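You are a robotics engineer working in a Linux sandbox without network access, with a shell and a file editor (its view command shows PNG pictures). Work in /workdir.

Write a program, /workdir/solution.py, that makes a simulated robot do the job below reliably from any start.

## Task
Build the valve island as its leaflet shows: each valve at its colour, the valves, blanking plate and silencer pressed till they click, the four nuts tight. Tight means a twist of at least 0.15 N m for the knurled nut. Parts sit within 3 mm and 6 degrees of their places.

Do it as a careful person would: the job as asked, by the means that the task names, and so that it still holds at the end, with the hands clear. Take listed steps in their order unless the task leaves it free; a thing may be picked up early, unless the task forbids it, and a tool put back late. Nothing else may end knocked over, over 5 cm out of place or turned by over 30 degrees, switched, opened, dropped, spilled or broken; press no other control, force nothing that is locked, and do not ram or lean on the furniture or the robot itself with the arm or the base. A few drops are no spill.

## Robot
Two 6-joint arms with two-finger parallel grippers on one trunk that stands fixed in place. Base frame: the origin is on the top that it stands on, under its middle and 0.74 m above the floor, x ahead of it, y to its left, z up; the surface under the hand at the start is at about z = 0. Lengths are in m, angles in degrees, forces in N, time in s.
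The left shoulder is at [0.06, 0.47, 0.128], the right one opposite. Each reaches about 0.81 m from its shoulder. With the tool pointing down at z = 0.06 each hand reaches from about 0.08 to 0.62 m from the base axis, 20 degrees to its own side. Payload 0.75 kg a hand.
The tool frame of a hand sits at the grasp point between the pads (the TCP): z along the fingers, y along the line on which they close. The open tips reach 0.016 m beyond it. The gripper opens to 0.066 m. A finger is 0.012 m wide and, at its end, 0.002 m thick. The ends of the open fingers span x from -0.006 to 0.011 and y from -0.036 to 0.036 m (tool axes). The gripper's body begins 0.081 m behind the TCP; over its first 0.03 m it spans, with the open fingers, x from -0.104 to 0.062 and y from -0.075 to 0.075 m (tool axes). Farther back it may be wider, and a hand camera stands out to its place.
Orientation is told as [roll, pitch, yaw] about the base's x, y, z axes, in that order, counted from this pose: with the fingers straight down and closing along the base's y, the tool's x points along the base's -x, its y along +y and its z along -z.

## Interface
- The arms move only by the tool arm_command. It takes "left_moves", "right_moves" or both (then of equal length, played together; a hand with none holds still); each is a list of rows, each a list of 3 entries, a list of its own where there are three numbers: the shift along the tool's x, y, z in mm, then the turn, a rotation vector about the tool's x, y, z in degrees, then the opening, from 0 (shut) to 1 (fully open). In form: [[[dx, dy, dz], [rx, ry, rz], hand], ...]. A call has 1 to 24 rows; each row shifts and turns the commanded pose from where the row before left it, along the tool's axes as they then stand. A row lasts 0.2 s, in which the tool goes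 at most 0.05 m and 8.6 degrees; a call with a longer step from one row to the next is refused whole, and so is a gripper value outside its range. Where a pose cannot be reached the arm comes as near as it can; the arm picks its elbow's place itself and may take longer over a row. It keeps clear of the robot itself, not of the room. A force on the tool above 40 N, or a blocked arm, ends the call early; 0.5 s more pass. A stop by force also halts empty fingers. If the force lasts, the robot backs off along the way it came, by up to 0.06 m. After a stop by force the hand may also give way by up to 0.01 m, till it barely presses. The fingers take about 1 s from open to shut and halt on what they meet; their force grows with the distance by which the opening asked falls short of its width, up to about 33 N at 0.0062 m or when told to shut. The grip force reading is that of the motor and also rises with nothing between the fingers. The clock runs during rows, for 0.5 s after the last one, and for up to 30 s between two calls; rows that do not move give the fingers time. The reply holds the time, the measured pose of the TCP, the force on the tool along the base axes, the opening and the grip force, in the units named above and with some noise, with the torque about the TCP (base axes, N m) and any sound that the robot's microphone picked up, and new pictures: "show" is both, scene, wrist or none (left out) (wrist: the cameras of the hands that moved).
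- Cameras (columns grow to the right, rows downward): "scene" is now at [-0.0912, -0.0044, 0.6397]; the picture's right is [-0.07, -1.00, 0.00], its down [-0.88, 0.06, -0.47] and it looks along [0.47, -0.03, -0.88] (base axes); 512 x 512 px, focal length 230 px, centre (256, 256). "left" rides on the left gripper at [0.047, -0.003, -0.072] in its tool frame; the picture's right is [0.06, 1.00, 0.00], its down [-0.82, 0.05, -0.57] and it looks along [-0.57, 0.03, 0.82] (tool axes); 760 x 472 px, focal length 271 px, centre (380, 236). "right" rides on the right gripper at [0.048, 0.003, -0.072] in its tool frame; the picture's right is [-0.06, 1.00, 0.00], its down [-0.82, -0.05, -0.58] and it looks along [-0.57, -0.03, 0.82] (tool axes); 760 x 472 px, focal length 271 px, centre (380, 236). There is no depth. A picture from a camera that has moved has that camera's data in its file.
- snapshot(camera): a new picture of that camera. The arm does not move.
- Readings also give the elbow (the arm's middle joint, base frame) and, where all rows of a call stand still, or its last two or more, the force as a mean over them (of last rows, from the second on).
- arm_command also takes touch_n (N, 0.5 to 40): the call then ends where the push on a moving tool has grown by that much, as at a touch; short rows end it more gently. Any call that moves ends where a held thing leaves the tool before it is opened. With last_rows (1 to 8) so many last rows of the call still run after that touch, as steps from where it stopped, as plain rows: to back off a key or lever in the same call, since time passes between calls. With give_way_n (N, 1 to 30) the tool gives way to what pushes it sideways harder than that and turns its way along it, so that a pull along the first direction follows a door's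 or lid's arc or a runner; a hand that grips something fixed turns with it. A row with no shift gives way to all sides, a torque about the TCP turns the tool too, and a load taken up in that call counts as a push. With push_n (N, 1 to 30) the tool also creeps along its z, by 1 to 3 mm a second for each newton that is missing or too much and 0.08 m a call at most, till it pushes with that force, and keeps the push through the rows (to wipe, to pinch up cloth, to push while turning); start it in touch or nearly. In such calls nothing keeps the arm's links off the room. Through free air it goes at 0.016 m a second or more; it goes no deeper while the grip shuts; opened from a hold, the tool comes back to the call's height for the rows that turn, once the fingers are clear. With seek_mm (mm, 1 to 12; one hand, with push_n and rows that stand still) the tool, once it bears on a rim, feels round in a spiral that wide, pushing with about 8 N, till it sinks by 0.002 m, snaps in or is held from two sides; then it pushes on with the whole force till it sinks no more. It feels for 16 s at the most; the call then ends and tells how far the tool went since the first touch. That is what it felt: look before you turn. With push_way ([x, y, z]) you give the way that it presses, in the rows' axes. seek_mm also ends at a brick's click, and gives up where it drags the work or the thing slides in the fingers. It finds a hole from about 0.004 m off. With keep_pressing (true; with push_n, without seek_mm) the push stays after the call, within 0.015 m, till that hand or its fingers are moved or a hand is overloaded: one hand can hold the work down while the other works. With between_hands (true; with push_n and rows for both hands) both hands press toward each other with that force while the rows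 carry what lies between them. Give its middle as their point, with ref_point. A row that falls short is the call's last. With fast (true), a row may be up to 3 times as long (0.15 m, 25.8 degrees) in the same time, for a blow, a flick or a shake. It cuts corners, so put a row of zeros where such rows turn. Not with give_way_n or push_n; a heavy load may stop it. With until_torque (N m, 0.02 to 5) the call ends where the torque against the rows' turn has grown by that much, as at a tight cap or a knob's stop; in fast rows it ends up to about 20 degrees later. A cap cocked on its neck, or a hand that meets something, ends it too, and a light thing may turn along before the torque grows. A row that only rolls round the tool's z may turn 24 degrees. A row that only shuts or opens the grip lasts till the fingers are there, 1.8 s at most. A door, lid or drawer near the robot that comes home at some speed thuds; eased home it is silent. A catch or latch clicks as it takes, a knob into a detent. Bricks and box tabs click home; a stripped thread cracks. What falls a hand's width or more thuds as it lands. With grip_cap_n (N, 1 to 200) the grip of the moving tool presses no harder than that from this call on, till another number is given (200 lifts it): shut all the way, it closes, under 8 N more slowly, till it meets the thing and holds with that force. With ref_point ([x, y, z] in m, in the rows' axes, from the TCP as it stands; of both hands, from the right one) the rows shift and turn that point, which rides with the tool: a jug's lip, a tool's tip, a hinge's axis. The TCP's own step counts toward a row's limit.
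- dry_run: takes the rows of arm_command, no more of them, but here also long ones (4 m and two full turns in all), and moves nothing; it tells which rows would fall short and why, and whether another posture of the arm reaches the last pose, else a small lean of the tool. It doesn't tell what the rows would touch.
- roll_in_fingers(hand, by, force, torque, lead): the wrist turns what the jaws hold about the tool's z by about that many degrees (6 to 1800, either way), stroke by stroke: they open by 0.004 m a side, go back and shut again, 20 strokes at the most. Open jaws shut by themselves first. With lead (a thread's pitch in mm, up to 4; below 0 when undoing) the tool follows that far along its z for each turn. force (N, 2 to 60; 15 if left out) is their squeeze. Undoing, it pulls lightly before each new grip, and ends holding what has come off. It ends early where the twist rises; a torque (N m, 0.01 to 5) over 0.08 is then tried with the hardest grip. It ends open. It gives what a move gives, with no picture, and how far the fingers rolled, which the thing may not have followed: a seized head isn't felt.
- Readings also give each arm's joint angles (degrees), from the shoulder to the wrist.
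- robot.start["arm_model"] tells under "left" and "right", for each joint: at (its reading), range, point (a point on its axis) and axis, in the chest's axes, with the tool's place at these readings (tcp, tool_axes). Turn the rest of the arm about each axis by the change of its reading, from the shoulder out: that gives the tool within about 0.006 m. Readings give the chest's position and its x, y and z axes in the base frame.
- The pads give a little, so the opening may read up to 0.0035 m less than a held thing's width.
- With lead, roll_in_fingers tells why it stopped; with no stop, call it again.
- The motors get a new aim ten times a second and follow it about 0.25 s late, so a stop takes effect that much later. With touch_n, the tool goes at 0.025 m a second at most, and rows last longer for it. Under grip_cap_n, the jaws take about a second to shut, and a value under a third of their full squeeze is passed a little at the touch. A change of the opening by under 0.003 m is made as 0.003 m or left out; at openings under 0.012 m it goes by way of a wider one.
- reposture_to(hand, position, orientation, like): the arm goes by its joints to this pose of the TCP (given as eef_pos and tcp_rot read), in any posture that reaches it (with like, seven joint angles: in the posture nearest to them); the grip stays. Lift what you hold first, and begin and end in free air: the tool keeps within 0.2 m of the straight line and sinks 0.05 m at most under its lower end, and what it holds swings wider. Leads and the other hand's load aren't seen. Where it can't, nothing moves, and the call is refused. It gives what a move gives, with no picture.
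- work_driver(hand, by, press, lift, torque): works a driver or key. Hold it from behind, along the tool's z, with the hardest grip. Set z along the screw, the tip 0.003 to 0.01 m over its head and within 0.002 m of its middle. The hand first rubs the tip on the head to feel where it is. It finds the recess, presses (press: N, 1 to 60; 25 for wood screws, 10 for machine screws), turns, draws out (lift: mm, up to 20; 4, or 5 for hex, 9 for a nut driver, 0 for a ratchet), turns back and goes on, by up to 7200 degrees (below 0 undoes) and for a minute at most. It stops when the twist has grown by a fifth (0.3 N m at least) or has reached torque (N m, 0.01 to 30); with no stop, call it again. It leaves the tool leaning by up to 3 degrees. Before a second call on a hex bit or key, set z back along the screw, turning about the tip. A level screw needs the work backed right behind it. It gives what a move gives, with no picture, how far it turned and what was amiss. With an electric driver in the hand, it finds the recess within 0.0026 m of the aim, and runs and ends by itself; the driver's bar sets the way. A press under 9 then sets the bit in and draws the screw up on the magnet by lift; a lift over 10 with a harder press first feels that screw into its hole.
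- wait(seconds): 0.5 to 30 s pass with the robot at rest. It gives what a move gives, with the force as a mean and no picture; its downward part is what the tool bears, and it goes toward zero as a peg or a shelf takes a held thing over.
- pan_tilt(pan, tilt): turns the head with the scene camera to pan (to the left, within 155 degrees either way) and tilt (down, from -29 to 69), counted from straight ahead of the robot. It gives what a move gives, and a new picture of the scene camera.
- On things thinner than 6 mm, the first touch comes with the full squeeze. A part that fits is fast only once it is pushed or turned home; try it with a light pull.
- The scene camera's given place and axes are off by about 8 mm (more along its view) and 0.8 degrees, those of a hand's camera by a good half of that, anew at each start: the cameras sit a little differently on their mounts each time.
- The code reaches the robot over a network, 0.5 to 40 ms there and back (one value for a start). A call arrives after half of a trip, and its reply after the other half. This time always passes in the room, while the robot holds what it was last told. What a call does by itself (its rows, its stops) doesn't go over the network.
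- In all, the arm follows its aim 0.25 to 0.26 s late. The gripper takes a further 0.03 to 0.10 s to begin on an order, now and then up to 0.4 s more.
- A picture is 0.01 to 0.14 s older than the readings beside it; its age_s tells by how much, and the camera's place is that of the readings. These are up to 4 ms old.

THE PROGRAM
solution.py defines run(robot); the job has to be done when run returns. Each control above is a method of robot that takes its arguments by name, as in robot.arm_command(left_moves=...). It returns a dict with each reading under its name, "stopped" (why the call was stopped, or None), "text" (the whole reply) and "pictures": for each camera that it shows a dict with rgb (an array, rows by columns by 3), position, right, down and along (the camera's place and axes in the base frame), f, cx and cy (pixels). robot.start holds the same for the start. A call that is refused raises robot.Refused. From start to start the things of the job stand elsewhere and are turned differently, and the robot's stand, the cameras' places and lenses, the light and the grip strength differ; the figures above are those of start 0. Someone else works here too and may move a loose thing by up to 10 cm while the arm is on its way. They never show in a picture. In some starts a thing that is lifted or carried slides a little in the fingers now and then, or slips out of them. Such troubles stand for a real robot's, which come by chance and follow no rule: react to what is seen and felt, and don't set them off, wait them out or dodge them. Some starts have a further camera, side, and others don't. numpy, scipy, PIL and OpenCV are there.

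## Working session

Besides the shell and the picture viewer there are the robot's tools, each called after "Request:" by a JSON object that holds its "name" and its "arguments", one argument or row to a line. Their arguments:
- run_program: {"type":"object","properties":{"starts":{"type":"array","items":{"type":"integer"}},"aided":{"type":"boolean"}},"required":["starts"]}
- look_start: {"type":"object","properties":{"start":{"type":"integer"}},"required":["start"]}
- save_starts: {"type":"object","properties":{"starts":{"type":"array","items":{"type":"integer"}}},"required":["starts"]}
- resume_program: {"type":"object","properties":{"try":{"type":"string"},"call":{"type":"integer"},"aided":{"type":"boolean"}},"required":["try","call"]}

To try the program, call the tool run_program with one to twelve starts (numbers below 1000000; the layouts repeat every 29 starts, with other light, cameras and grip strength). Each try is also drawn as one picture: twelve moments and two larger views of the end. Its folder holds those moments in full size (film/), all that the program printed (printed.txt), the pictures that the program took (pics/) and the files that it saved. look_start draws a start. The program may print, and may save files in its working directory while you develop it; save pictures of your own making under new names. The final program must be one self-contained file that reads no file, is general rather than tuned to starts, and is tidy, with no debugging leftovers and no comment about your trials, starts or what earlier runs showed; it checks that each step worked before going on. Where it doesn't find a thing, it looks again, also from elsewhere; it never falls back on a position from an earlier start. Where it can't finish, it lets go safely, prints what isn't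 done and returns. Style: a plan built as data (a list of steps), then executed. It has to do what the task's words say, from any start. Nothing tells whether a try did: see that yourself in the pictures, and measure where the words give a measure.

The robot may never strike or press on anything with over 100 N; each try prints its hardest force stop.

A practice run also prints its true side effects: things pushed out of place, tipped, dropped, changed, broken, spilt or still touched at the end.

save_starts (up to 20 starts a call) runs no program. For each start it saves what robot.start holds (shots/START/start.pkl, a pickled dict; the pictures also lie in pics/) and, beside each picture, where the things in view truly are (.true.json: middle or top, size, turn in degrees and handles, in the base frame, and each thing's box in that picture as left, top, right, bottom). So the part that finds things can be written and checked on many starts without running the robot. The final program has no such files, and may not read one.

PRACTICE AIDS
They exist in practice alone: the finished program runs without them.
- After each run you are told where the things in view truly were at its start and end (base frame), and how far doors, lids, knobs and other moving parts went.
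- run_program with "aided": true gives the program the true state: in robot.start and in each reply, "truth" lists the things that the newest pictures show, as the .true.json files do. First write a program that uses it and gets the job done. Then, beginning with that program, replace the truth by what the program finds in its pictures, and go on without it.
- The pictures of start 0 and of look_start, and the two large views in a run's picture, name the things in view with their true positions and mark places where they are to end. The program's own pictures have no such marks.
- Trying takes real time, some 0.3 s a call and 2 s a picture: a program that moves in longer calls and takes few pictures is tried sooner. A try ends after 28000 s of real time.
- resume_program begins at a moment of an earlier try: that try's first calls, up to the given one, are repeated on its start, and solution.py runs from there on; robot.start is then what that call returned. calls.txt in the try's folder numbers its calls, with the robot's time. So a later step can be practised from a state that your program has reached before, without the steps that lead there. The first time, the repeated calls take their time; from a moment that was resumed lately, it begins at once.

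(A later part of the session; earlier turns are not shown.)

```bash
cd /workdir; grep -l "heard:.*pop" runs/*/out.txt | head -50; echo; grep -c "heard:.*pop" runs/*/out.txt | grep -v ":0" | head -50; cat src/d_arm.py
```

```text
runs/058_start97/out.txt
runs/073_start128/out.txt

runs/058_start97/out.txt:1
runs/073_start128/out.txt:1
# ---------------------------------------------------------------- one arm

FULL_GAP = 66.0
NEAR_ENOUGH = np.radians([0.03, 0.1, 0.07, 0.1, 0.1, 0.15])  # a joint isn't moved for less
RUN_UP = np.radians([0.15, 0.3, 0.3, 0.3, 0.3, 0.3])  # after so much, a joint's friction has settled
STIFFNESS = np.array([75, 240, 260, 60, 110, 15])  # in N m per radian


class Trouble(Exception):
    """A step went otherwise than meant; it is looked at again and repeated."""


def lag(joints, way):
    """How far weight and friction keep each joint from its aim after a move that way (1, -1, or 0 for midway)."""
    out = norm(chain(pose(), joints)[2][:2]) / 100 - 4
    middle, play = np.array([[0, -0.87 - 0.29 * out, -0.43, 0, 0, 0], [0.09, 0.64 + 0.15 * out, 0.36, 0.15, 0.14, 0.1]])
    return np.radians(middle + way * play)


class Arm:
    """Speaks in true poses: the readings are corrected by the joints' offsets and the camera's true mount."""

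    def __init__(self, robot, side):
        self.robot, self.side = robot, side
        self.shoulder, self.offsets, self.opening = SHOULDER[side], np.zeros(6), FULL_GAP
        self.clicks, self.failures, self.trim = 0, [], np.zeros(6)
        self.note(robot.start)
        self.aim = self.read
        self.told_mount = inverse(self.tool) @ told_camera(robot.start["pictures"][side])
        self.mount = self.told_mount
        self.relax()

    def note(self, reply):
        def reading(name):
            return np.array(reply[f"{self.side}_{name}"], float)

        axes = Rotation.from_euler("xyz", reading("tcp_rot"), degrees=True).as_matrix() @ FINGERS_DOWN
        coarse = np.radians(np.delete(reading("joint angles"), 2)) * JOINT_SIGNS[self.side]
        fine = backward(SHOULDER[self.side], pose(reading("eef_pos") * 1000, axes))
        self.read = fine if np.abs(fine - coarse).max() < 0.1 else coarse
        self.gap, self.twist = float(reading("finger_gap")) * 1000, -reading("moment") @ axes[:, 2]
        self.clicks += "snap" in reply["text"]
        self.force = reading("ft_force")  # dev
        hear(reply, self)
        return reply

    @property
    def joints(self):
        return self.read + self.offsets

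    @property
    def tool(self):
        return forward(self.shoulder, self.joints)

    def reach(self, tool):
        """The true joint angles for a pose of the tool, or None if the arm can't take it."""
        joints = backward(self.shoulder, tool)
        return joints if slack(joints) > 0 else None

    def raised(self, joints, height):
        """These joint angles with the tool higher: straight up if it can be, else by the shoulder alone."""
        tool = forward(self.shoulder, joints)
        lifted = self.reach(pose(Z * height) @ tool)
        tipped = joints - np.eye(6)[1] * height / max(norm((tool - self.shoulder)[:3, 3]), 250)
        return tipped if lifted is None or np.abs(lifted - joints).max() > 1 else lifted

    def backed_off(self, tool, ways):
        """The first pose, so far back along the fingers and so far up, that is in reach; else the last one."""
        poses = [pose(Z * rise) @ tool @ pose(-Z * back) for back, rise in ways]
        return next((each for each in poses if self.reach(each) is not None), poses[-1])

    def command(self, aim):
        """Aims the motors at these readings, which lie close to the present ones."""
        tool = forward(SHOULDER[self.side], aim)
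        turns = Rotation.from_matrix(tool[:3, :3] @ FINGERS_DOWN).as_euler("xyz", degrees=True)
        like = np.insert(np.degrees(aim) * JOINT_SIGNS[self.side], 2, 0)
        try:
            self.note(self.robot.reposture_to(hand=self.side, position=(tool[:3, 3] / 1000).tolist(),
                                              orientation=turns.tolist(), like=like.tolist()))
        except self.robot.Refused:
            log("refused")
            self.send([self.row(each) for each in steps(self.aim, aim, 10)][:24])
        self.aim = aim

    def relax(self):
        """Stays where it is and stops pressing."""
        self.way = np.zeros(6)
        self.command(self.read + lag(self.read, 0))

    def send(self, rows, **options):
        return self.note(self.robot.arm_command(**{f"{self.side}_moves": rows}, **options))

    def row(self, aim):
        """The row that takes the commanded pose on to these joint readings."""
        step = as_six(inverse(forward(self.shoulder, self.aim)) @ forward(self.shoulder, aim))
        self.aim = aim
        return [step[:3].tolist(), np.degrees(step[3:]).tolist(), self.opening / FULL_GAP]

    def drive(self, aims, stride, pause=1):
        """Takes the motors' aim through these readings, a stride a row; tells why it was stopped, if it was."""
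        rows = [self.row(each) for aim in aims for each in steps(self.aim, aim, stride)]
        rows += [self.row(self.aim)] * pause
        for first in range(0, len(rows), 24):
            stopped = self.send(rows[first:first + 24])["stopped"]
            if stopped:
                self.aim = self.read
                self.relax()
                return stopped
        return None

    def aims_along(self, path):
        """The aims that take the joints through these true angles."""
        for last, joints in zip([self.joints, *path], path):
            moves = np.abs(joints - last) > NEAR_ENOUGH
            self.way = np.where(moves, np.sign(joints - last), self.way)
            yield np.where(moves, joints, last) - self.offsets + lag(joints, self.way)

    def follow(self, path, stride=30.0):
        """Goes through true joint angles."""
        self.trim = np.zeros(6)
        stopped = self.drive(self.aims_along(path), stride)
        if stopped:
            raise Trouble(f"the {self.side} arm was {stopped}")
        self.check_arrival(forward(self.shoulder, path[-1]), 15)

    def check_arrival(self, goal, within):
        if norm((self.tool - goal)[:3, 3]) > within:
            log("      short", (self.tool - goal)[:3, 3], goal[:3, 3])
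            self.failures.append(goal)
            self.aim = self.read + lag(self.read, self.way)
            raise Trouble(f"the {self.side} arm didn't get where it was sent")

    def joints_for(self, tool):
        joints = backward(self.shoulder, tool)
        if slack(joints) < -0.9:
            self.failures.append(tool)
            raise Trouble(f"the {self.side} arm is at the end of its reach")
        return joints

    def glide(self, goal):
        """Goes straight to a pose of the tool."""
        start = self.tool
        six = as_six(inverse(start) @ goal)
        count = max(1, math.ceil(norm(six[:3]) / 15), math.ceil(norm(six[3:]) / 0.1))
        path = [self.reach(start @ as_pose(six * index / count)) for index in range(1, count)]
        self.follow([joints for joints in path if joints is not None] + [self.joints_for(goal)], stride=12)

    def rise(self, height):
        """Goes up by that much, or as far as it gets."""
        self.drive(self.aims_along([self.raised(self.joints, height * share) for share in (0.25, 0.5, 0.75, 1)]), 12)

    def downward(self, tool):
        """The way that each joint turns as the tool goes down from this pose."""
        return np.where(backward(self.shoulder, pose(-Z * 5) @ tool) > backward(self.shoulder, tool), 1, -1)

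    def alight(self, goal, within=0.4):
        """Comes down exactly to a pose of the tool. With the same run-up each time, friction is the same each time."""
        joints, self.way = self.joints_for(goal), self.downward(goal)
        above = joints - self.way * np.maximum(self.way * (joints - self.raised(joints, 10)), RUN_UP)
        for count in range(7):
            self.command(above - self.offsets + lag(joints, -self.way) + self.trim)
            self.command(joints - self.offsets + lag(joints, self.way) + self.trim)
            log("      miss", (self.tool - goal)[:3, 3], np.degrees(self.joints - joints))
            self.trim = np.clip(self.trim + max(0.7 / (1 + count), 0.25) * (joints - self.joints), -0.012, 0.012)
            if norm((self.tool - goal)[:3, 3] * [1, 1, 0.4]) < within + 0.12 * count:
                break
        self.check_arrival(goal, 4)

    def lower(self, most):
        """Goes straight down by that much, or till the tool bears on something with a few newtons."""
        start, way = self.tool, self.downward(self.tool)
        lead = self.aim - self.joints + lag(self.joints, way) - lag(self.joints, self.way)
        for depth in np.linspace(0, most, math.ceil(most / 7) + 1)[1:]:
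            joints = self.reach(pose(-Z * depth) @ start)
            if joints is None or self.drive([joints + lead], 3, pause=0) or (self.tool - start)[2, 3] + depth > 5:
                break
            log("      sank", round(depth, 1), (self.tool - start)[:3, 3])
        log("      lowered", (self.tool - start)[:3, 3])
        self.relax()

    def press(self, force):
        """Presses straight down with that force for a moment, by aiming the soft joints beyond where they stand."""
        sinking = [self.tool[2, 3] - forward(self.shoulder, self.joints + each)[2, 3] for each in 1e-3 * np.eye(6)]
        torques = force * np.array(sinking)
        self.drive([self.read + torques / STIFFNESS + lag(self.read, np.sign(torques))], 14, pause=3)
        log("      pressed", force, self.force, self.clicks, self.tool[:3, 3])
        self.relax()

    def grip(self, opening):
        self.opening = min(opening, FULL_GAP)
        self.send([self.row(self.aim)] * 3)

    @property
    def wrist(self):
        return math.degrees(self.joints[5])

    def roll(self, degrees, pause=0, **options):
        """Turns the last joint alone, then stands still for some rows; tells why it was stopped, if it was."""
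        count = max(1, math.ceil(abs(degrees) / 23))
        self.aim = self.aim + np.eye(6)[5] * math.radians(degrees)
        turning = [[0, 0, 0], [0, 0, degrees / count], self.opening / FULL_GAP]
        stopped = self.send([turning] * count + [self.row(self.aim)] * pause, **options)["stopped"]
        if stopped:
            self.aim = self.read
            self.relax()
        return stopped

    def photograph(self):
        return self.robot.snapshot(camera=self.side)["pictures"][self.side]

    def view(self):
        return View(self.photograph(), self.tool @ self.mount, Body(fingers_shape(self.gap), self.tool))


def steps(start, end, stride):
    """Joint angles from after the start to the end, at most a stride and 6 degrees of the tool apart."""
    tools = [forward(pose(), start + (end - start) * share) for share in np.linspace(0, 1, 9)]
    moves = np.array([as_six(inverse(a) @ b) for a, b in zip(tools, tools[1:])])
    count = max(1, math.ceil(8 * max(norm(moves[:, :3]).max() / stride, norm(moves[:, 3:]).max() / math.radians(6))))
    return [start + (end - start) * (index + 1) / count for index in range(count)]


Sighting = namedtuple("Sighting", "arm read seen sharpness")


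def calibrate(arms, sightings, manifold):
    """Sets the arms' offsets, mounts and shoulders so that all sightings of the manifold agree on where it stands.

    Gives that pose, and how badly each sighting misses it, in units of its own uncertainty.
    """
    top = pose(Z * TOP)
    carry = np.eye(6)
    carry[:3, 3:] = TOP * np.cross(Z, np.eye(3))
    floor = np.diag(np.r_[0.2, 0.2, 0.3, np.radians([1.0, 0.25, 0.1])] ** 2)
    scatters = [carry @ np.linalg.inv(s.sharpness + 1e-4 * np.eye(6)) @ carry.T + floor for s in sightings]
    weights = [np.linalg.cholesky(np.linalg.inv(scatter)).T for scatter in scatters]
    spread = np.r_[np.radians([1.5, 0.12, 0.4, 4, 1.5, 2.5]), 3, 3, 4, np.radians([0.5] * 3), 1.5, 3, 0.3, 0.007, 0.007]

    def adopt(values):
        for arm, own in zip(arms, values[3:].reshape(-1, len(spread)) * spread):
            arm.offsets, arm.mount = own[:6], arm.told_mount @ as_pose(own[6:12])
            arm.shoulder = SHOULDER[arm.side] @ as_pose(np.r_[own[12:], 0])
        return manifold @ as_pose([values[0], values[1], 0, 0, 0, values[2] / 100])

    def misses(values):
        where = adopt(values) @ top
        cameras = [forward(s.arm.shoulder, s.read + s.arm.offsets) @ s.arm.mount for s in sightings]
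        return np.concatenate([w @ as_six(inverse(camera @ s.seen @ top) @ where)
                               for w, camera, s in zip(weights, cameras, sightings)] + [values[3:], values[:3] / 50])

    result = least_squares(misses, np.zeros(3 + len(spread) * len(arms)), loss="soft_l1", f_scale=2, max_nfev=30)
    return adopt(result.x), norm(result.fun[:6 * len(sightings)].reshape(-1, 6))
```

```bash
cd /workdir; cat src/i_mount.py; cat chk.py
```

```text
# ---------------------------------------------------------------- mounting

# Where the fingertips press on a part that has not clicked yet, and how far apart they are for that.
PRESS_POINTS = {**{kind: ((0, 8, 31.5), 16) for kind in VALVES},
                "blanking plate": ((0, 0, 19.5), 14), "silencer": ((0, 0, 53.5), 0)}
PITCH, FREE_TURNS = 1.25, 5.5  # of the stems' thread, and how far a nut is sure to run on it before it bears
TIGHT, SNUG = 0.35, 0.22  # the twist in N m to which a nut is done up, and the one that will do if the fingers slip
COIL_PLAY = 12  # how far a coil can turn either way on its valve
NUT_GRIP, NUT_OPENING = 20.5, 39.0  # the tool's height over the foot of a nut that it turns, and the gap between grips


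def next_shift(misses):
    """Where beside its seat, as that is seen, a part is likeliest to go on after it did not at these places."""
    shifts = lattice(3.6, 0.4, X, Y)
    tried = sum(3 * np.exp(-(norm(shifts - miss) / 1.1) ** 2) for miss in misses)
    return shifts[np.argmin((norm(shifts) / 1.8) ** 2 + tried)]


class Builder(Fitter):
    """Puts the parts on the manifold and makes them fast."""

    def __init__(self, robot):
        super().__init__(robot)
        self.done, self.begun, self.turns = [], set(), {}
        self.head_turns = [(0, 60), (-10, 54), (10, 66)]

    def mount(self, step):
        if step in self.begun and step not in self.mounted and len(list(self.sightings(step))) > 1:
            self.mounted.append(step)
        if step not in self.mounted:
            self.put_on(step)
        step.finish(self, step)

    def look_at_island(self, view):
        """The island's pose as a hand's picture shows it."""
        shape = self.island.shape
        carried = [Body(self.held.body.shape, self.holder.tool @ self.held.pose)] if self.held else []

        def fitted(where):
            edges = visible_edges(view, Body(shape, where), carried)
            where = sweep(view, where, edges, pose(where[:3, 3]), lattice(7, 0.7, X, Y), Z, (-1, -0.5, 0, 0.5, 1))
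            return fit(view, Body(shape, where), [1, 1, 0.5, 0.1, 0.1, 0.5], (3, 2, 2), carried)

        seen = fitted(self.manifold)
        if seen.quality < 0.4:
            poses = [self.manifold @ turn(Z, yaw) for yaw in range(-8, 9, 2)]
            seen = fitted(search(view, shape, poses, 20, carried, cells=80)[0][1])
            log("   widely")
        log("   island", round(seen.quality, 2), seen.count, six(self.manifold, seen.pose))
        if seen.quality < 0.4:
            raise Trouble("the manifold is no longer where it was")
        if apart(seen.pose, self.manifold, [(-150, 0, TOP), (150, 0, TOP)]) > 2.2:
            self.manifold = level(seen.pose)
        return seen.pose

    def look_at_seat(self, step, like):
        """Measures the held part and its seat in one picture; gives the seat's pose."""
        self.check_grip()
        view = self.holder.view()
        self.look_at_held(view)
        seat = nearest_equivalent(step.kind, self.look_at_island(view) @ pose(step.seat), like)
        log("   rel", six(seat, self.holder.tool @ self.held.pose))
        return seat

    def offset(self, seat):
        """Where the held part is, counted from its seat."""
        return (inverse(seat) @ self.holder.tool @ self.held.pose)[:3, 3]

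    def put_on(self, step):
        """Fetches the part and lets it down onto its seat; a part that clicks gets a first press there."""
        arm = self.fetch(step)
        seats = self.seats(step)
        tools = np.array(seats) @ inverse(self.held.pose)
        cramped = [room_for(arm, tool, self.width + 8, self.bodies()) < 1.5 for tool in tools]
        costs = np.minimum(strain(arm, tools, step.depth + 12), 500 - slack(backward(arm.shoulder, tools)))
        seat = seats[np.argmin(costs + 50 * np.array(cramped))]
        self.begun.add(step)
        self.turns[step] = 0.0
        for each in self.arms:
            each.clicks = 0
        self.carry(seat, step.depth + 8)
        seat = self.look_at_seat(step, seat)
        arm.glide(seat @ pose(Z * (step.depth + 7)) @ inverse(self.held.pose))
        self.feel_for_seat(step, self.look_at_seat(step, seat))
        self.mounted.append(step)
        self.held = None
        for force in step.presses:
            if not arm.clicks:
                arm.press(force)
        self.let_go()

    def feel_for_seat(self, step, seat):
        """Lets the part down, here and there beside the last try, till it goes as deep as it does without force."""
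        def deep_enough(offset):
            """Where the part has twice been stopped higher than it could be, the heights are counted from there."""
            rim = sorted([step.depth] * 2 + [stop[2] for stop in stops])[-2]
            return offset[2] < step.rest + 2.2 + min(rim - step.depth, 2.5)

        def is_on():
            return arm.clicks or deep_enough(self.offset(seat))

        arm, stops = self.holder, []
        for _ in range(12):
            shift = next_shift([stop * [1, 1, 0] for stop in stops if not deep_enough(stop)])
            arm.alight(seat @ pose(shift + Z * (step.depth + 4)) @ inverse(self.held.pose))
            log("   entry", six(seat, arm.tool @ self.held.pose))
            height = np.inf
            while self.offset(seat)[2] < height - 1.5 and not is_on():
                height = self.offset(seat)[2]
                arm.lower(height - step.rest + 5)
                log("   down", step.kind, six(seat, arm.tool @ self.held.pose))
                if self.offset(seat)[2] > step.depth - 3.5:
                    break
            if not is_on():
                seat = self.look_at_seat(step, seat)
            if is_on():
                self.check_grip()
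                if not arm.clicks and self.offset(seat)[2] < step.rest - 3.5:
                    raise Trouble(f"the {step.kind} goes down too far")
                return
            stops.append(self.offset(seat))
            arm.rise(max(step.depth + 6 - self.offset(seat)[2], 5))
        arm.failures.append(arm.tool)
        raise Trouble(f"the {step.kind} doesn't go onto its seat")

    def sightings(self, step):
        """By how many degrees a part is turned on its seat, in each of up to four pictures that show it there."""
        point, shape = apply(self.manifold, step.seat), SHAPES[step.kind]
        for count in range(4):
            at_hand = not count and norm(self.holder.tool[:3, 3] - point) < 150
            arm = self.holder if at_hand else self.look_from_above(point, self.arms)
            if arm:
                view = arm.view()
                island = self.look_at_island(view)
                seat, others = island @ pose(step.seat), [self.island_without(step)._replace(pose=island)]
                seen = fit_on_seat(view, Body(shape, seat), others, COIL_PLAY * (step.kind == "coil"))
                score = seen.quality + presence(view, Body(shape, seen.pose), others)
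                log("   present", round(seen.quality, 2), round(score, 2), six(seat, seen.pose)[5])
                if score > 1.1:
                    yield heading(seat[:3, :3].T @ seen.pose[:3, 0])

    def check_in_place(self, step):
        if next(self.sightings(step), None) is None:
            self.mounted.remove(step)
            raise Trouble(f"the {step.kind} is not on its seat")

    def skew(self, coil):
        """By how many degrees a coil is turned, going by most pictures of it; one that is well in line will do."""
        sightings = self.sightings(coil)
        first = next(sightings, None)
        if first is None:
            self.check_in_place(coil)
            return 0.0
        return first if abs(first) < 1.8 else np.median([first, *sightings])

    def square_up(self, coil, skew):
        """Grips a coil that is turned by so many degrees, and turns it into line with its valve."""
        seat, options = self.manifold @ pose(coil.seat), grips("coil")
        ways = ways_to_hold(self.arms, "coil", [seat], self.bodies(), lean=coil.lean)
        keys = [key for key in ways if options[key[1]].steady]
        if not keys:
            raise Trouble("no hand can get at the coil")
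        arm, number = min(keys, key=lambda key: ways[key][0])
        grip, self.width = options[number].pose, options[number].width
        opening = best_opening(arm, seat @ grip, self.width, self.bodies())
        seat = self.come_to(arm, seat @ turn(Z, skew) @ grip, opening) @ pose(coil.seat)
        arm.grip(0)
        log("   squared", arm.gap, skew, six(seat @ grip, arm.tool))
        arm.glide(seat @ turn(Z, -skew) @ inverse(seat) @ arm.tool)
        log("   turned", arm.gap, six(seat @ grip, arm.tool))
        arm.relax()
        self.let_go()

    def align(self, coil):
        for allowed in (2, 2.5, 3, 3.5):
            skew = self.skew(coil)
            if abs(skew) < allowed:
                return
            self.square_up(coil, skew)
        raise Trouble("the coil stays askew")

    def fasten(self, step):
        """Tightens a nut, and does so again if the coil under it has to be put right."""
        coil = next(other for other in self.mounted if other.name == step.after)
        for allowed in (3, 3.5, 4, 4.5):
            self.screw_tight(step)
            if abs(self.skew(coil)) < allowed:
                return
            self.ease(step)
            self.align(coil)
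        self.screw_tight(step)
        raise Trouble("the coil turns with the nut")

    def come_to(self, arm, tool, opening):
        """Takes the hand down to a pose at the island, after a look from above; gives the island's pose as seen."""
        self.holder = arm
        arm.grip(opening)
        self.hover(arm, tool, [(0, 45), (0, 25)])
        tool = inverse(self.manifold) @ tool
        island = self.look_at_island(arm.view())
        arm.glide(pose(Z * 8) @ island @ tool)
        arm.alight(island @ tool, 0.9)
        return island

    def come_over(self, point, choices, opening):
        """Takes the fingertips down to a point of the island, with one of these arms and yaws, leaning if need be."""
        tips, bodies, ways = apply(self.manifold, point), self.bodies(), []
        for (arm, yaw), lean in itertools.product(choices, (0, 10, 20, 30)):
            axes = tool_axes(yaw, lean, heading(tips - arm.shoulder[:3, 3]))
            tool = pose(tips - axes @ TIPS, axes)
            if np.isfinite(strain(arm, tool)) and room_for(arm, tool, opening, bodies) > 1:
                ways.append((float(strain(arm, tool)), arm, tool))
        if not ways:
            raise Trouble("no hand can get at the part")
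        _, arm, tool = min(ways, key=lambda way: way[0])
        return self.come_to(arm, tool, opening)

    def click_home(self, step):
        """Presses on the part with the fingertips, harder and harder, unless it has clicked already."""
        if any(arm.clicks for arm in self.arms):
            return
        point, opening = PRESS_POINTS[step.kind]
        yaws = [heading(self.manifold[:3, 1]) + flip for flip in (0, 180)]
        tips = np.add(step.seat, point) + Z * (step.rest + 4)
        self.come_over(tips, list(itertools.product(self.arms, yaws)), opening)
        arm = self.holder
        arm.lower(12)
        for force in (25, 33, 41, 48, 55):
            if not arm.clicks:
                arm.press(force)
        arm.rise(45)
        if not arm.clicks:
            self.check_in_place(step)
            raise Trouble(f"the {step.kind} doesn't click")

    def wrist_room(self, arm, place):
        """The longest run of angles of the last joint through which the upright hand can turn at this place."""
        joints, bodies = backward(arm.shoulder, pose(place, FINGERS_DOWN)), self.surroundings()

        def clear(degrees):
            turned = np.r_[joints[:5], math.radians(degrees)]
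            return slack(turned) > 0 and clearance(arm_balls(arm, turned, NUT_OPENING), bodies) > 15

        runs = [list(run) for free, run in itertools.groupby(range(-155, 156, 5), clear) if free]
        return [(degrees, math.degrees(joints[5]) - degrees) for degrees in max(runs, key=len, default=[])]

    def come_to_nut(self, step):
        """Takes an upright hand to a nut; gives the least and the most angle that the last joint can take there."""
        place = apply(self.manifold, step.seat) + Z * (step.rest + NUT_GRIP)
        rooms = {arm: self.wrist_room(arm, place) for arm in self.arms}
        enough = max(14, *(0.6 * len(room) for room in rooms.values()))
        choices = [(arm, yaw) for arm, room in rooms.items() if len(room) > enough for _, yaw in room[2:-2:3]]
        tips = np.add(step.seat, Z * (self.nut_height(step) + NUT_GRIP - TIPS[2]))
        seat, self.width = self.come_over(tips, choices, NUT_OPENING) @ pose(step.seat), SHAPES["nut"].size[0]
        self.holder.glide(self.round_nut(step, seat))
        return rooms[self.holder][0][0], rooms[self.holder][-1][0]

    def round_nut(self, step, seat):
        """The pose of the hand, turned as it is now, in which it grips the nut."""
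        yaw = heading(-self.holder.tool[:3, 0])
        return pose(seat[:3, 3] + Z * (self.nut_height(step) + NUT_GRIP), tool_axes(yaw))

    def grip_nut(self, step, wrist):
        """Turns the open hand over the nut till its last joint has that angle, centres it and grips."""
        arm = self.holder
        arm.rise(5)
        arm.roll(wrist - arm.wrist)
        seat = self.look_at_nut(step)
        arm.alight(self.round_nut(step, seat), 0.5)
        arm.grip(0)
        if not -4 < arm.gap - self.width < 3:
            self.let_go()
            self.check_in_place(step)
            raise Trouble("the fingers don't find the nut")

    def screw_tight(self, step):
        """Runs the nut down stroke by stroke till it is tight, and is seen to be down on the coil."""
        least, most = self.come_to_nut(step)
        arm = self.holder
        for _ in range(12 * 310 // (most - least) + 3):
            self.grip_nut(step, least)
            tight = self.stroke(step, most)
            arm.relax()
            arm.grip(NUT_OPENING)
            if tight:
                arm.rise(5)
                self.look_at_nut(step)
                if self.nut_height(step) < 3:
                    return self.let_go()
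        raise Trouble("the nut turns without getting tight")

    def ease(self, step):
        """Undoes a nut by a part of a turn."""
        least, most = self.come_to_nut(step)
        self.grip_nut(step, most)
        back = min(120, most - least)
        self.holder.roll(-back, pause=2)
        self.turns[step] -= back / 360
        self.holder.relax()
        self.let_go()

    def nut_height(self, step):
        """How far a nut is above its seat, going by the turns that it has had."""
        return max(step.rest - PITCH * self.turns[step], 0)

    def look_at_nut(self, step):
        """The seat's pose, from where the nut shows above it. A nut that has not followed the turns is counted anew."""
        view, shape = self.holder.view(), SHAPES["nut"]
        island = self.look_at_island(view)
        seat, others = island @ pose(step.seat), [self.island_without(step)._replace(pose=island)]
        edges = visible_edges(view, Body(shape, pose(Z * self.nut_height(step)) @ seat), others, faint=True)
        rough = sweep(view, seat, edges, seat, np.arange(-2, 12, 0.5)[:, None] * Z, Z, [0])
        on_stem = fit(view, Body(shape, rough), [0.05, 0.05, 3, 0.1, 0.1, 0.1], (3, 2), others, traced=edges)
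        height = (on_stem.pose - seat)[2, 3]
        if on_stem.quality > 0.4 and height > self.nut_height(step) + 3.5:
            self.turns[step] = max(step.rest - height, 0) / PITCH
        above = pose(Z * self.nut_height(step))
        rough = sweep(view, above @ seat, edges, seat, lattice(3, 0.5, X, Y), Z, [0])
        nut = fit(view, Body(shape, rough), [1.5, 1.5, 0.05, 0.1, 0.1, 0.1], (3, 2), others, traced=edges)
        log("   nut", round(nut.quality, 2), six(above @ seat, nut.pose)[:2], round(height - self.nut_height(step), 1),
            (inverse(self.holder.tool) @ nut.pose)[:3, 3])
        return inverse(above) @ nut.pose

    def stroke(self, step, most):
        """Turns the nut, briskly while it is sure to run free and else in small steps; tells whether it got tight."""
        arm, gap, twists = self.holder, self.holder.gap, [0.0]
        brisk = min(most - arm.wrist, 360 * (FREE_TURNS - self.turns[step]))
        while most - arm.wrist > 10 and arm.gap > max(gap - 1.3, self.width - 4):
            before = arm.wrist
            if brisk > 15:
                arm.roll(brisk, until_torque=0.12)
                brisk = 0
            else:
                arm.roll(14 if twists[-1] < 0.13 else 6, pause=3)
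                twists.append(arm.twist)
            self.turns[step] += (arm.wrist - before) / 360
            log("   stroke", round(self.turns[step], 2), round(arm.twist, 2), arm.tool[:3, 3].round(1), round(arm.gap, 1))
            if twists[-1] > TIGHT or sum(twist > SNUG for twist in twists) > 3:
                return True
        return False

    def prepare(self):
        """Finds the manifold, measures the arms on it and takes stock of the table."""
        view = self.overview()
        self.find_manifold(view)
        self.find_surroundings(view)
        self.measure_arms()
        view = self.overview()
        self.correct_head(view)
        self.find_surroundings(view)
        self.survey(view)

    def start_over(self):
        """Frees the hands and turns the head, to see the table from another side."""
        self.free_hands()
        pan, tilt = self.head_turns[0]
        self.head_turns = self.head_turns[1:] + self.head_turns[:1]
        self.robot.pan_tilt(pan=pan, tilt=tilt)

    def recover(self):
        """Frees the hands after a trouble and takes stock of the table anew."""
        self.free_hands()
        view = self.overview()
        before = self.manifold
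        self.find_manifold(view)
        if apart(before, self.manifold, self.island.shape.corners) < 7:
            self.manifold = before
        self.survey(view)
import sys,glob,re
for f in sorted(glob.glob(f'runs/{sys.argv[1]}_*/out.txt')):
    t=open(f).read(); steps=re.split(r'STEP ',t)[1:]; out=[]
    for s in steps:
        name=s.split('\n')[0]
        if 'nut' in name:
            st=re.findall(r'stroke ([\d.-]+) ([\d.-]+)',s); out.append('/'.join(st[-1]) if st else '-')
        elif 'coil' not in name: out.append('c' if 'snap' in s else 'NOCLICK '+name)
    print(f.split('/')[1],' '.join(out),'| squared',t.count('squared'),'leaflet',re.findall(r'leaflet ([\d.]+)',t),'|',re.findall(r'TROUBLE (.{0,70})',t))
```

```bash
cd /workdir; grep -n -B14 -A8 "heard:.*pop" runs/058_start97/out.txt | cut -c1-200; echo ------; grep -n -B14 -A8 "heard:.*pop" runs/073_start128/out.txt | cut -c1-200; cat src/z_log.py; grep -n "def let_go" -A22 src/h_work.py; cat src/j_run.py
```

```text
294-   island 0.62 108 [-0.23  0.06 -0.5   0.    0.04 -0.26]
295-   rel [ 0.45 -1.45 16.96 -0.08 -0.09  0.31]
296-      miss [-0.81  0.33 -0.14] [ 0.1  -0.    0.02  0.06  0.02  0.02]
297-      miss [-0.53  0.72  0.77] [ 0.04  0.1  -0.36  0.3   0.47 -0.13]
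298-      miss [-0.23  0.04 -0.47] [-0.   -0.07  0.22  0.02 -0.33  0.07]
299-   entry [-0.12 -0.21 13.53  0.04  0.19 -0.  ]
300-      sank 5.5 [ 0.59  0.22 -5.89]
301-      sank 11.0 [ -0.01  -0.35 -10.68]
302-      sank 16.5 [  0.38  -0.44 -11.7 ]
303-      lowered [  0.38  -0.44 -11.7 ]
304-   down blanking plate [0.34 0.13 1.93 0.03 0.2  0.14]
305-      pressed 20 [-1.6 -4.7 20.6] 0 [ 303.5  -129.95   55.72]
306-   ! time_s: 569.6 | heard: snap ([303.4, -129.9, 54.6], [4.1, 4.7, 39.4], 29.0)
307-      pressed 30 [ 4.1  4.7 39.4] 1 [ 303.39 -129.85   54.62]
308:   ! time_s: 570.4 | heard: pop ([303.5, -130.3, 54.8], [-2.6, -5.1, -3.2], 29.0)
309-   ! time_s: 571.8 | heard: snap ([303.7, -131.5, 58.2], [-5.7, -9.1, 8.1], 35.1)
310-MARK blanking_plate 575.3
311-STEP red coil
312-#view 77 left
313-   identify [162. -67.   0.] coil [161. -66.  14.] [1.   7.62] 0.6
314-   identify [188.  -1.   0.] coil [188.  -1.  14.] [1.   7.56] 0.77
315-move coil [188.  -1.  14.] left 0.0 28 lean 0 None
316-#view 78 left
------
251-   rel [-0.24 -0.06 29.94 -0.26 -0.05 -0.68]
252-#view 68 right
253-   held 0.98 107 [-0.01  0.    0.01  0.01  0.04  0.  ]
254-   island 0.69 129 [-0.07  0.25 -0.03 -0.01  0.01  0.05]
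255-   rel [ 0.08 -0.72 16.62 -0.01  0.16 -0.21]
256-      miss [-0.3   0.25 -0.07] [-0.11 -0.05  0.04  0.41 -0.13 -0.61]
257-   entry [-0.34 -0.36 13.92 -0.2   0.18  0.29]
258-      sank 5.6 [-0.1  -0.39 -5.11]
259-      sank 11.3 [ -0.02  -0.17 -11.33]
260-      lowered [ -0.02  -0.38 -11.82]
261-   down blanking plate [-0.01 -0.45  2.11 -0.09  0.36 -0.18]
262-      pressed 20 [ 3.1  3.5 26.7] 0 [ 313.33 -198.95   56.24]
263-   ! time_s: 548.7 | heard: snap ([313.4, -198.9, 55.7], [-0.3, -2.8, 32.5], 29.2)
264-      pressed 30 [-0.3 -2.8 32.5] 1 [ 313.45 -198.95   55.75]
265:   ! time_s: 549.5 | heard: pop ([313.4, -198.7, 56.4], [-0.3, 0.5, 1.8], 29.2)
266-MARK blanking_plate 554.1
267-STEP red coil
268-#view 69 right
269-   identify [ 411. -253.    0.] coil [ 413. -255.   14.] [1.   7.79] 0.73
270-   identify [ 378. -232.    0.] red valve [ 356. -219.   36.] [0.   0.22] 0.22
271-#view 70 right
272-   identify [ 173. -250.    0.] coil [ 172. -250.   14.] [1.   7.67] 0.7
273-#view 71 left


def log(*values):
    with open("out.txt", "a") as file:
        print(*values, file=file)


def six(a, b):
    s = as_six(inverse(a) @ b)
    return np.r_[s[:3], np.degrees(s[3:])].round(2)


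def say(tag, r, arm=None):
    skip = ('left_', 'right_', 'chest', 'head', 'truth', 'pictures', 'left joints allow', 'right joints allow', 'stops so far')
    keep = [l for l in r['text'].split('\n') if l.strip() and not l.startswith(skip)]
    log(tag, ' | '.join(keep)[:600], '' if arm is None else (arm.tool[:3, 3].round(1).tolist(), r[arm.side + '_ft_force'], round(arm.gap, 1)))


def hear(r, arm):
    if 'heard' in r['text'] or r.get('stopped'):
        say('   !', r, arm)


def hook(builder, name):
    pass
226:    def let_go(self):
227-        """Opens the fingers as far as there is room, and draws them back."""
228-        arm, self.held = self.holder, None
229-        arm.grip(best_opening(arm, arm.tool, self.width, self.bodies()) or self.width + 6)
230-        tool = arm.backed_off(arm.tool, [(60, 0), (45, 15), (25, 25), (0, 25)])
231-        if arm.reach(tool) is None:
232-            arm.rise(25)
233-        else:
234-            arm.glide(tool)


# ---------------------------------------------------------------- the plan

# stage: the leaflet's number for the step; seat: the part's place on the manifold; depth: how far above it the part
# begins to engage; rest: how far above it the part stops without force; lean: how far the hand may lean there;
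# presses: the forces to try before letting go; finish: what makes the part fast; after: the step that it stands on.
Step = namedtuple("Step", "stage name kind seat depth rest lean presses finish after")
COLOURS = ("red", "green", "yellow", "blue")
PLAN = [
    *(Step(1, f"{c} valve", f"{c} valve", (STATIONS[c], -0.5, TOP), PIN_HEIGHT, 2, 31, (20, 30),
           Builder.click_home, None) for c in COLOURS),
    Step(2, "silencer", "silencer", (*PORT[:2], PORT[2] - 14.5), 14, 2, 61, (20,), Builder.click_home, None),
    Step(2, "blanking plate", "blanking plate", (STATIONS["black"], 0, TOP), PIN_HEIGHT, 2, 31, (20, 30),
         Builder.click_home, None),
    *(Step(3, f"{c} coil", "coil", (STATIONS[c], STEM_Y, TOP + BODY_TOP), STEM_TOP - BODY_TOP, 0, 31, (),
           Builder.align, f"{c} valve") for c in COLOURS),
    *(Step(4, f"{c} nut", "nut", (STATIONS[c], STEM_Y, TOP + BODY_TOP + COIL_HEIGHT), 12, 7.5, 16, (),
           Builder.fasten, f"{c} coil") for c in COLOURS),
]
TRIES, ROUNDS = 4, 2  # a step that fails so often in a row gets another round after the others of its stage


def attempt(builder, name, action, restore, kind=None):
    """Repeats the action, restoring order before each new try, till it works; tells whether it did."""
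    for count in range(TRIES):
        try:
            if count:
                restore()
            action()
            return True
        except (Trouble, builder.robot.Refused) as trouble:
            builder.upset.add(kind)
            print(f"{name}: {trouble}")
            log("TROUBLE", name, trouble)
            hook(builder, "trouble")
    return False


def work_through(builder, plan):
    for _, stage in itertools.groupby(plan, lambda step: step.stage):
        for step in list(stage) * ROUNDS:
            if step not in builder.done and step.after in [None, *(done.name for done in builder.done)]:
                log("STEP", step.name)
                if attempt(builder, step.name, lambda: builder.mount(step), builder.recover, step.kind):
                    builder.done.append(step)
                else:
                    attempt(builder, "clearing the hands", builder.recover, builder.free_hands)
                hook(builder, step.name)


def run(robot):
    builder = Builder(robot)
    hook(builder, "begin")
    if attempt(builder, "getting ready", builder.prepare, builder.start_over):
        hook(builder, "ready")
        work_through(builder, PLAN)
    attempt(builder, "clearing the hands", builder.overview, builder.free_hands)
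    for step in PLAN:
        if step not in builder.done:
            print("Not done:", step.name)
```

```bash
cd /workdir; cat runs/*/out.txt | grep "heard:" | sed 's/.*heard: *//' | cut -c1-60 | sort | uniq -c | sort -rn | head -20; ls; ls runs | tail -20
```

```text
      7 snap | stopped in row 5 (right hand): the force on the tool 
      6 snap | stopped in row 6 (right hand): the force on the tool 
      3 snap | stopped in row 7 (right hand): the force on the tool 
      2 snap | stopped in row 4 (right hand): the force on the tool 
      2 snap ([388.3, 132.9, 63.4], [-10.5, 11.4, 30.9], 29.4)
      2 snap ([384.1, -7.5, 82.7], [-3.5, -3.7, 34.2], 17.8)
      2 snap ([383.2, 42.4, 81.3], [-12.4, 15.0, 25.3], 7.8)
      2 snap ([366.9, -56.6, 54.5], [-7.4, -9.8, 33.3], 59.5)
      2 snap ([366.4, -101.9, 79.8], [-10.1, -4.7, 33.0], 15.3)
      2 snap ([342.0, -81.4, 66.3], [-8.2, -10.7, 32.5], 29.4)
      2 snap ([339.3, 22.8, 67.0], [-6.2, -16.6, 30.3], 29.6)
      2 snap ([334.8, -206.5, 65.0], [-6.8, -6.9, 32.7], 29.4)
      2 snap ([334.6, -247.9, 78.7], [2.9, -2.6, 32.0], 15.4)
      2 snap ([331.6, -158.4, 65.1], [-4.1, -5.4, 30.8], 29.4)
      2 snap ([323.5, -111.2, 66.3], [-3.0, -5.6, 32.3], 29.4)
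      2 snap ([315.1, -198.4, 53.5], [-8.8, -10.8, 34.6], 59.4)
      2 snap ([314.6, -63.9, 65.7], [-8.8, -12.2, 31.5], 29.4)
      2 snap ([314.2, -151.2, 64.4], [-4.1, -7.8, 31.9], 29.4)
      2 snap ([310.7, -103.2, 65.0], [-4.0, -7.8, 31.9], 29.4)
      2 snap ([308.8, -15.4, 53.9], [-5.6, -10.1, 31.7], 59.3)
__pycache__
base.py
build.sh
cands0.pkl
cands1.pkl
cart.pkl
cartonviews.pkl
chk.py
closeviews.pkl
dev.py
e1.py
empty0.pkl
empty1.pkl
feat.pkl
final_053.py
final_063.py
final_try.py
from.sh
full.sh
good.pkl
ims0.pkl
ims1.pkl
isl.py
island.py
kin.py
last.py
lp.py
marks.pkl
mast.pkl
metro.pkl
mkset.py
mont.py
o1.txt
o2.txt
o_059_start103.pkl
o_059_start99.pkl
out.txt
overviews.pkl
pics
plan.py
plot.py
pp.py
pres0.pkl
pres1.pkl
refine.py
runs
set.pkl
shots
show.sh
sight.pkl
solution.py
src
src_043
src_044
src_046
src_052
src_058
src_062
src_063
src_064a
src_073
start0
strip.py
sub.py
t1.py
t10.py
t100.py
t101.py
t102.py
t103.py
t104.py
t105.py
t106.py
t107.py
t108.py
t109.py
t11.py
t110.py
t111.py
t112.py
t113.py
t114.py
t115.py
t116.py
t117.py
t12.py
t120.py
t121.py
t122.py
t123.py
t124.py
t125.py
t126.py
t127.py
t128.py
t129.py
t13.py
t130.py
t131.py
t132.py
t133.py
t14.py
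t15.py
t16.py
t17.py
t18.py
t19.py
t2.py
t20.py
t21.py
t22.py
t23.py
t24.py
t25.py
t26.py
t27.py
t28.py
t29.py
t3.py
t30.py
t31.py
t32.py
t33.py
t34.py
t35.py
t36.py
t37.py
t38.py
t4.py
t40.py
t41.py
t42.py
t43.py
t44.py
t45.py
t46.py
t47.py
t48.py
t49.py
t5.py
t50.py
t51.py
t52.py
t53.py
t54.py
t55.py
t56.py
t57.py
t58.py
t59.py
t6.py
t60.py
t61.py
t62.py
t63.py
t64.py
t65.py
t66.py
t67.py
t68.py
t69.py
t7.py
t70.py
t71.py
t72.py
t73.py
t74.py
t75.py
t76.py
t77.py
t78.py
t79.py
t8.py
t80.py
t81.py
t82.py
t83.py
t84.py
t85.py
t86.py
t87.py
t88.py
t89.py
t9.py
t90.new
t90.old
t90.out
t90.py
t91.py
t92.py
t93.py
t94.py
t95.py
t96.py
t97.py
t98.py
t99.py
v
wide.pkl
wide0.pkl
063_start120
063_start121
063_start122
064_start117
065_start117
066_start117
067_start117
068_start117
069_start117
070_start117
071_start117
072_start117
073_start123
073_start124
073_start125
073_start126
073_start127
073_start128
073_start129
073_start130
```

```bash
cd /workdir; grep -n "clicks" src/*.py; head -30 src/a_geometry.py; cat from.sh full.sh build.sh; cat dev.py | head -80
```

```text
src/d_arm.py:26:        self.clicks, self.failures, self.trim = 0, [], np.zeros(6)
src/d_arm.py:42:        self.clicks += "snap" in reply["text"]
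src/d_arm.py:186:        log("      pressed", force, self.force, self.clicks, self.tool[:3, 3])
src/i_mount.py:72:        """Fetches the part and lets it down onto its seat; a part that clicks gets a first press there."""
src/i_mount.py:82:            each.clicks = 0
src/i_mount.py:90:            if not arm.clicks:
src/i_mount.py:102:            return arm.clicks or deep_enough(self.offset(seat))
src/i_mount.py:120:                if not arm.clicks and self.offset(seat)[2] < step.rest - 3.5:
src/i_mount.py:222:        if any(arm.clicks for arm in self.arms):
src/i_mount.py:231:            if not arm.clicks:
src/i_mount.py:234:        if not arm.clicks:
"""Builds the valve island.

Lengths are in mm, forces in N, and poses are 4 x 4 matrices in the base frame. The parts are found by
drawing their shapes and comparing the drawings with the pictures. The manifold doubles as the gauge on
which each arm's joint offsets and camera mount are measured before the work begins.
"""
import functools
import itertools
import math
from collections import namedtuple

import cv2
import numpy as np
from scipy.optimize import least_squares
from scipy.spatial.transform import Rotation

cv2.setNumThreads(1)


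# ---------------------------------------------------------------- poses

X, Y, Z = np.eye(3)


def rotation(vector):
    """The matrix of a rotation vector in radians."""
    return cv2.Rodrigues(np.array(vector, float))[0]


def turn(axis, degrees):
# usage: from.sh RUN MARK [last step]  -> writes solution.py that goes on after that mark
R=/workdir/runs/$1; T=$(grep "MARK $2 " $R/out.txt | awk '{print $3}'); grep " $T s wait" $R/calls.txt
cat > /workdir/solution.py <<EE
import sys; sys.path.insert(0,'/workdir')
from dev import *
def run(robot):
    c=fitter(robot,'$R/$2.pkl')
    if '$3': del I.PLAN[[s.name for s in PLAN].index('$3')+1:]
    work(c)
EE
cd /workdir; sh build.sh; printf "import sys; sys.path.insert(0,'/workdir')\nfrom dev import *\n" > solution.py
cd /workdir; cat src/*.py > island.py
import os; os.environ['OMP_NUM_THREADS']='1'; os.environ['OPENBLAS_NUM_THREADS']='1'
import pickle,json,glob,sys,time
import island as I
from island import *
from mont import mont
np.set_printoptions(linewidth=200,suppress=True,precision=2)
def overlay(view,bodies,others=(),scale=3,pad=25,gamma=0.75,size=None,text=None,traced=None):
    pts=np.vstack([apply(b.pose,(traced or visible_edges(view,b,[o for o in list(bodies)+list(others) if o is not b])).points) for b in bodies])
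    px=view.pixels(pts); H,W=view.rgb.shape[:2]
    allp=px if len(px) else view.pixels(apply(bodies[0].pose,bodies[0].shape.middle))[None]
    lo=np.clip(allp.min(0)-pad,0,[W-20,H-20]).astype(int); hi=np.clip(allp.max(0)+pad,lo+20,[W,H]).astype(int)
    im=(255*(view.rgb[lo[1]:hi[1],lo[0]:hi[0],::-1]/255.)**gamma).astype(np.uint8)
    if size: scale=min(size[0]/im.shape[1],size[1]/im.shape[0])
    im=cv2.resize(im,None,fx=scale,fy=scale,interpolation=cv2.INTER_CUBIC)
    for p in px: cv2.circle(im,tuple(np.round(((p-lo+0.5)*scale-0.5)*4).astype(int)),5,(255,0,255),-1,cv2.LINE_AA,2)
    if text: cv2.putText(im,text,(2,12),0,0.45,(0,255,255),1)
    return im
def read_tool(o,h): return pose(np.array(o[h+'_eef_pos'])*1000,Rotation.from_euler('xyz',o[h+'_tcp_rot'],degrees=True).as_matrix()@FINGERS_DOWN)
def read_q(o,h): return np.radians(np.delete(o[h+'_joint angles'],2))*JOINT_SIGNS[h]
def truth_of(o): return o.get('truth') or []
class _Any(tuple):
    def __new__(cls,*a): return tuple.__new__(cls,a)
    name=property(lambda s:s[0] if isinstance(s[0],str) else s[1])
class _U(pickle.Unpickler):
    def find_class(self,m,n):
        if n in('Grip','Step'): return _Any
        if n.startswith('Builder.'): return None
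        return super().find_class(m,n)
def uload(f): return _U(open(f,'rb') if isinstance(f,str) else f).load()
def dump(cell,name='state.pkl'):
    r=cell.robot; cell.robot=None
    for a in cell.arms: a.robot=None
    pickle.dump(cell,open(name,'wb')); cell.robot=r
    for a in cell.arms: a.robot=r
def load(robot,name):
    cell=pickle.load(open(name,'rb')); cell.robot=robot
    for a in cell.arms:
        if a.shoulder.ndim==1: a.shoulder=pose(a.shoulder)
        a.robot=robot; a.note(robot.start)
    return cell
def load_pic(path):
    j=json.load(open(path[:-4]+'.json')); j['rgb']=cv2.imread(path)[...,::-1].copy(); return j
def offline(state):
    c=uload(state); c.mounted=[STEP[s.name] for s in c.mounted]
    for a in c.arms:
        if a.shoulder.ndim==1: a.shoulder=pose(a.shoulder)
    return c
def view_of(c,path,gap=66):
    p=load_pic(path); side=path[:-4].split('_')[-1]
    if side=='scene': return View(p,c.head_error@told_camera(p))
    arm=[a for a in c.arms if a.side==side][0]
    read=backward(SHOULDER[side],told_camera(p)@inverse(arm.told_mount))
    tool=forward(arm.shoulder,read+arm.offsets)
    return View(p,tool@arm.mount,Body(fingers_shape(gap),tool))
def render(view,bodies,step=2):
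    H,W=view.rgb.shape[:2]; px=np.stack(np.meshgrid(np.arange(0,W,step),np.arange(0,H,step)),-1).astype(float)
    return draw(bodies,view.eye,view.rays(px.reshape(-1,2)))[2].reshape(px.shape[0],px.shape[1],3)[...,::-1].astype(np.uint8)
def tile(ims,cols=3,size=(400,400)):
    out=[]
    for im in ims:
        s=min(size[0]/im.shape[1],size[1]/im.shape[0]); im=cv2.resize(im,None,fx=s,fy=s,interpolation=cv2.INTER_AREA if s<1 else cv2.INTER_CUBIC)[:size[1],:size[0]]
        out.append(cv2.copyMakeBorder(im,0,size[1]-im.shape[0],0,size[0]-im.shape[1],0))
    while len(out)%cols: out.append(np.zeros_like(out[0]))
    return np.vstack([np.hstack(out[i:i+cols]) for i in range(0,len(out),cols)])
def tru(r,c,name,high=False):
    for t in truth_of(r):
        if name in t['name'] and (not high or t['centre'][2]>.04): log('   truth',t['name'],{k:v for k,v in t.items() if k in('centre','yaw','tilt','foot_top_z')})
def jac(arm,q=None):
    tool,pts,ax=chain(arm.shoulder,arm.joints if q is None else q)
    return np.vstack([np.cross(ax,tool[:3,3]-pts).T/1000,ax.T])
def torque(arm,r):
    return jac(arm).T@np.r_[r[arm.side+'_ft_force'],r[arm.side+'_moment']]

VIEWS=[]
def record(c):
    import copy
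    old=Arm.view; ov=Cell.overview
    def state(): return dict(manifold=c.manifold,leaflet=c.leaflet,cartons=c.cartons,mounted=list(c.mounted),loose=[copy.copy(t) for t in c.loose],held=copy.copy(c.held),traced=getattr(c,'traced',None))
    def keep(v,side,gap):
        arm=[a for a in c.arms if a.side==side]
```

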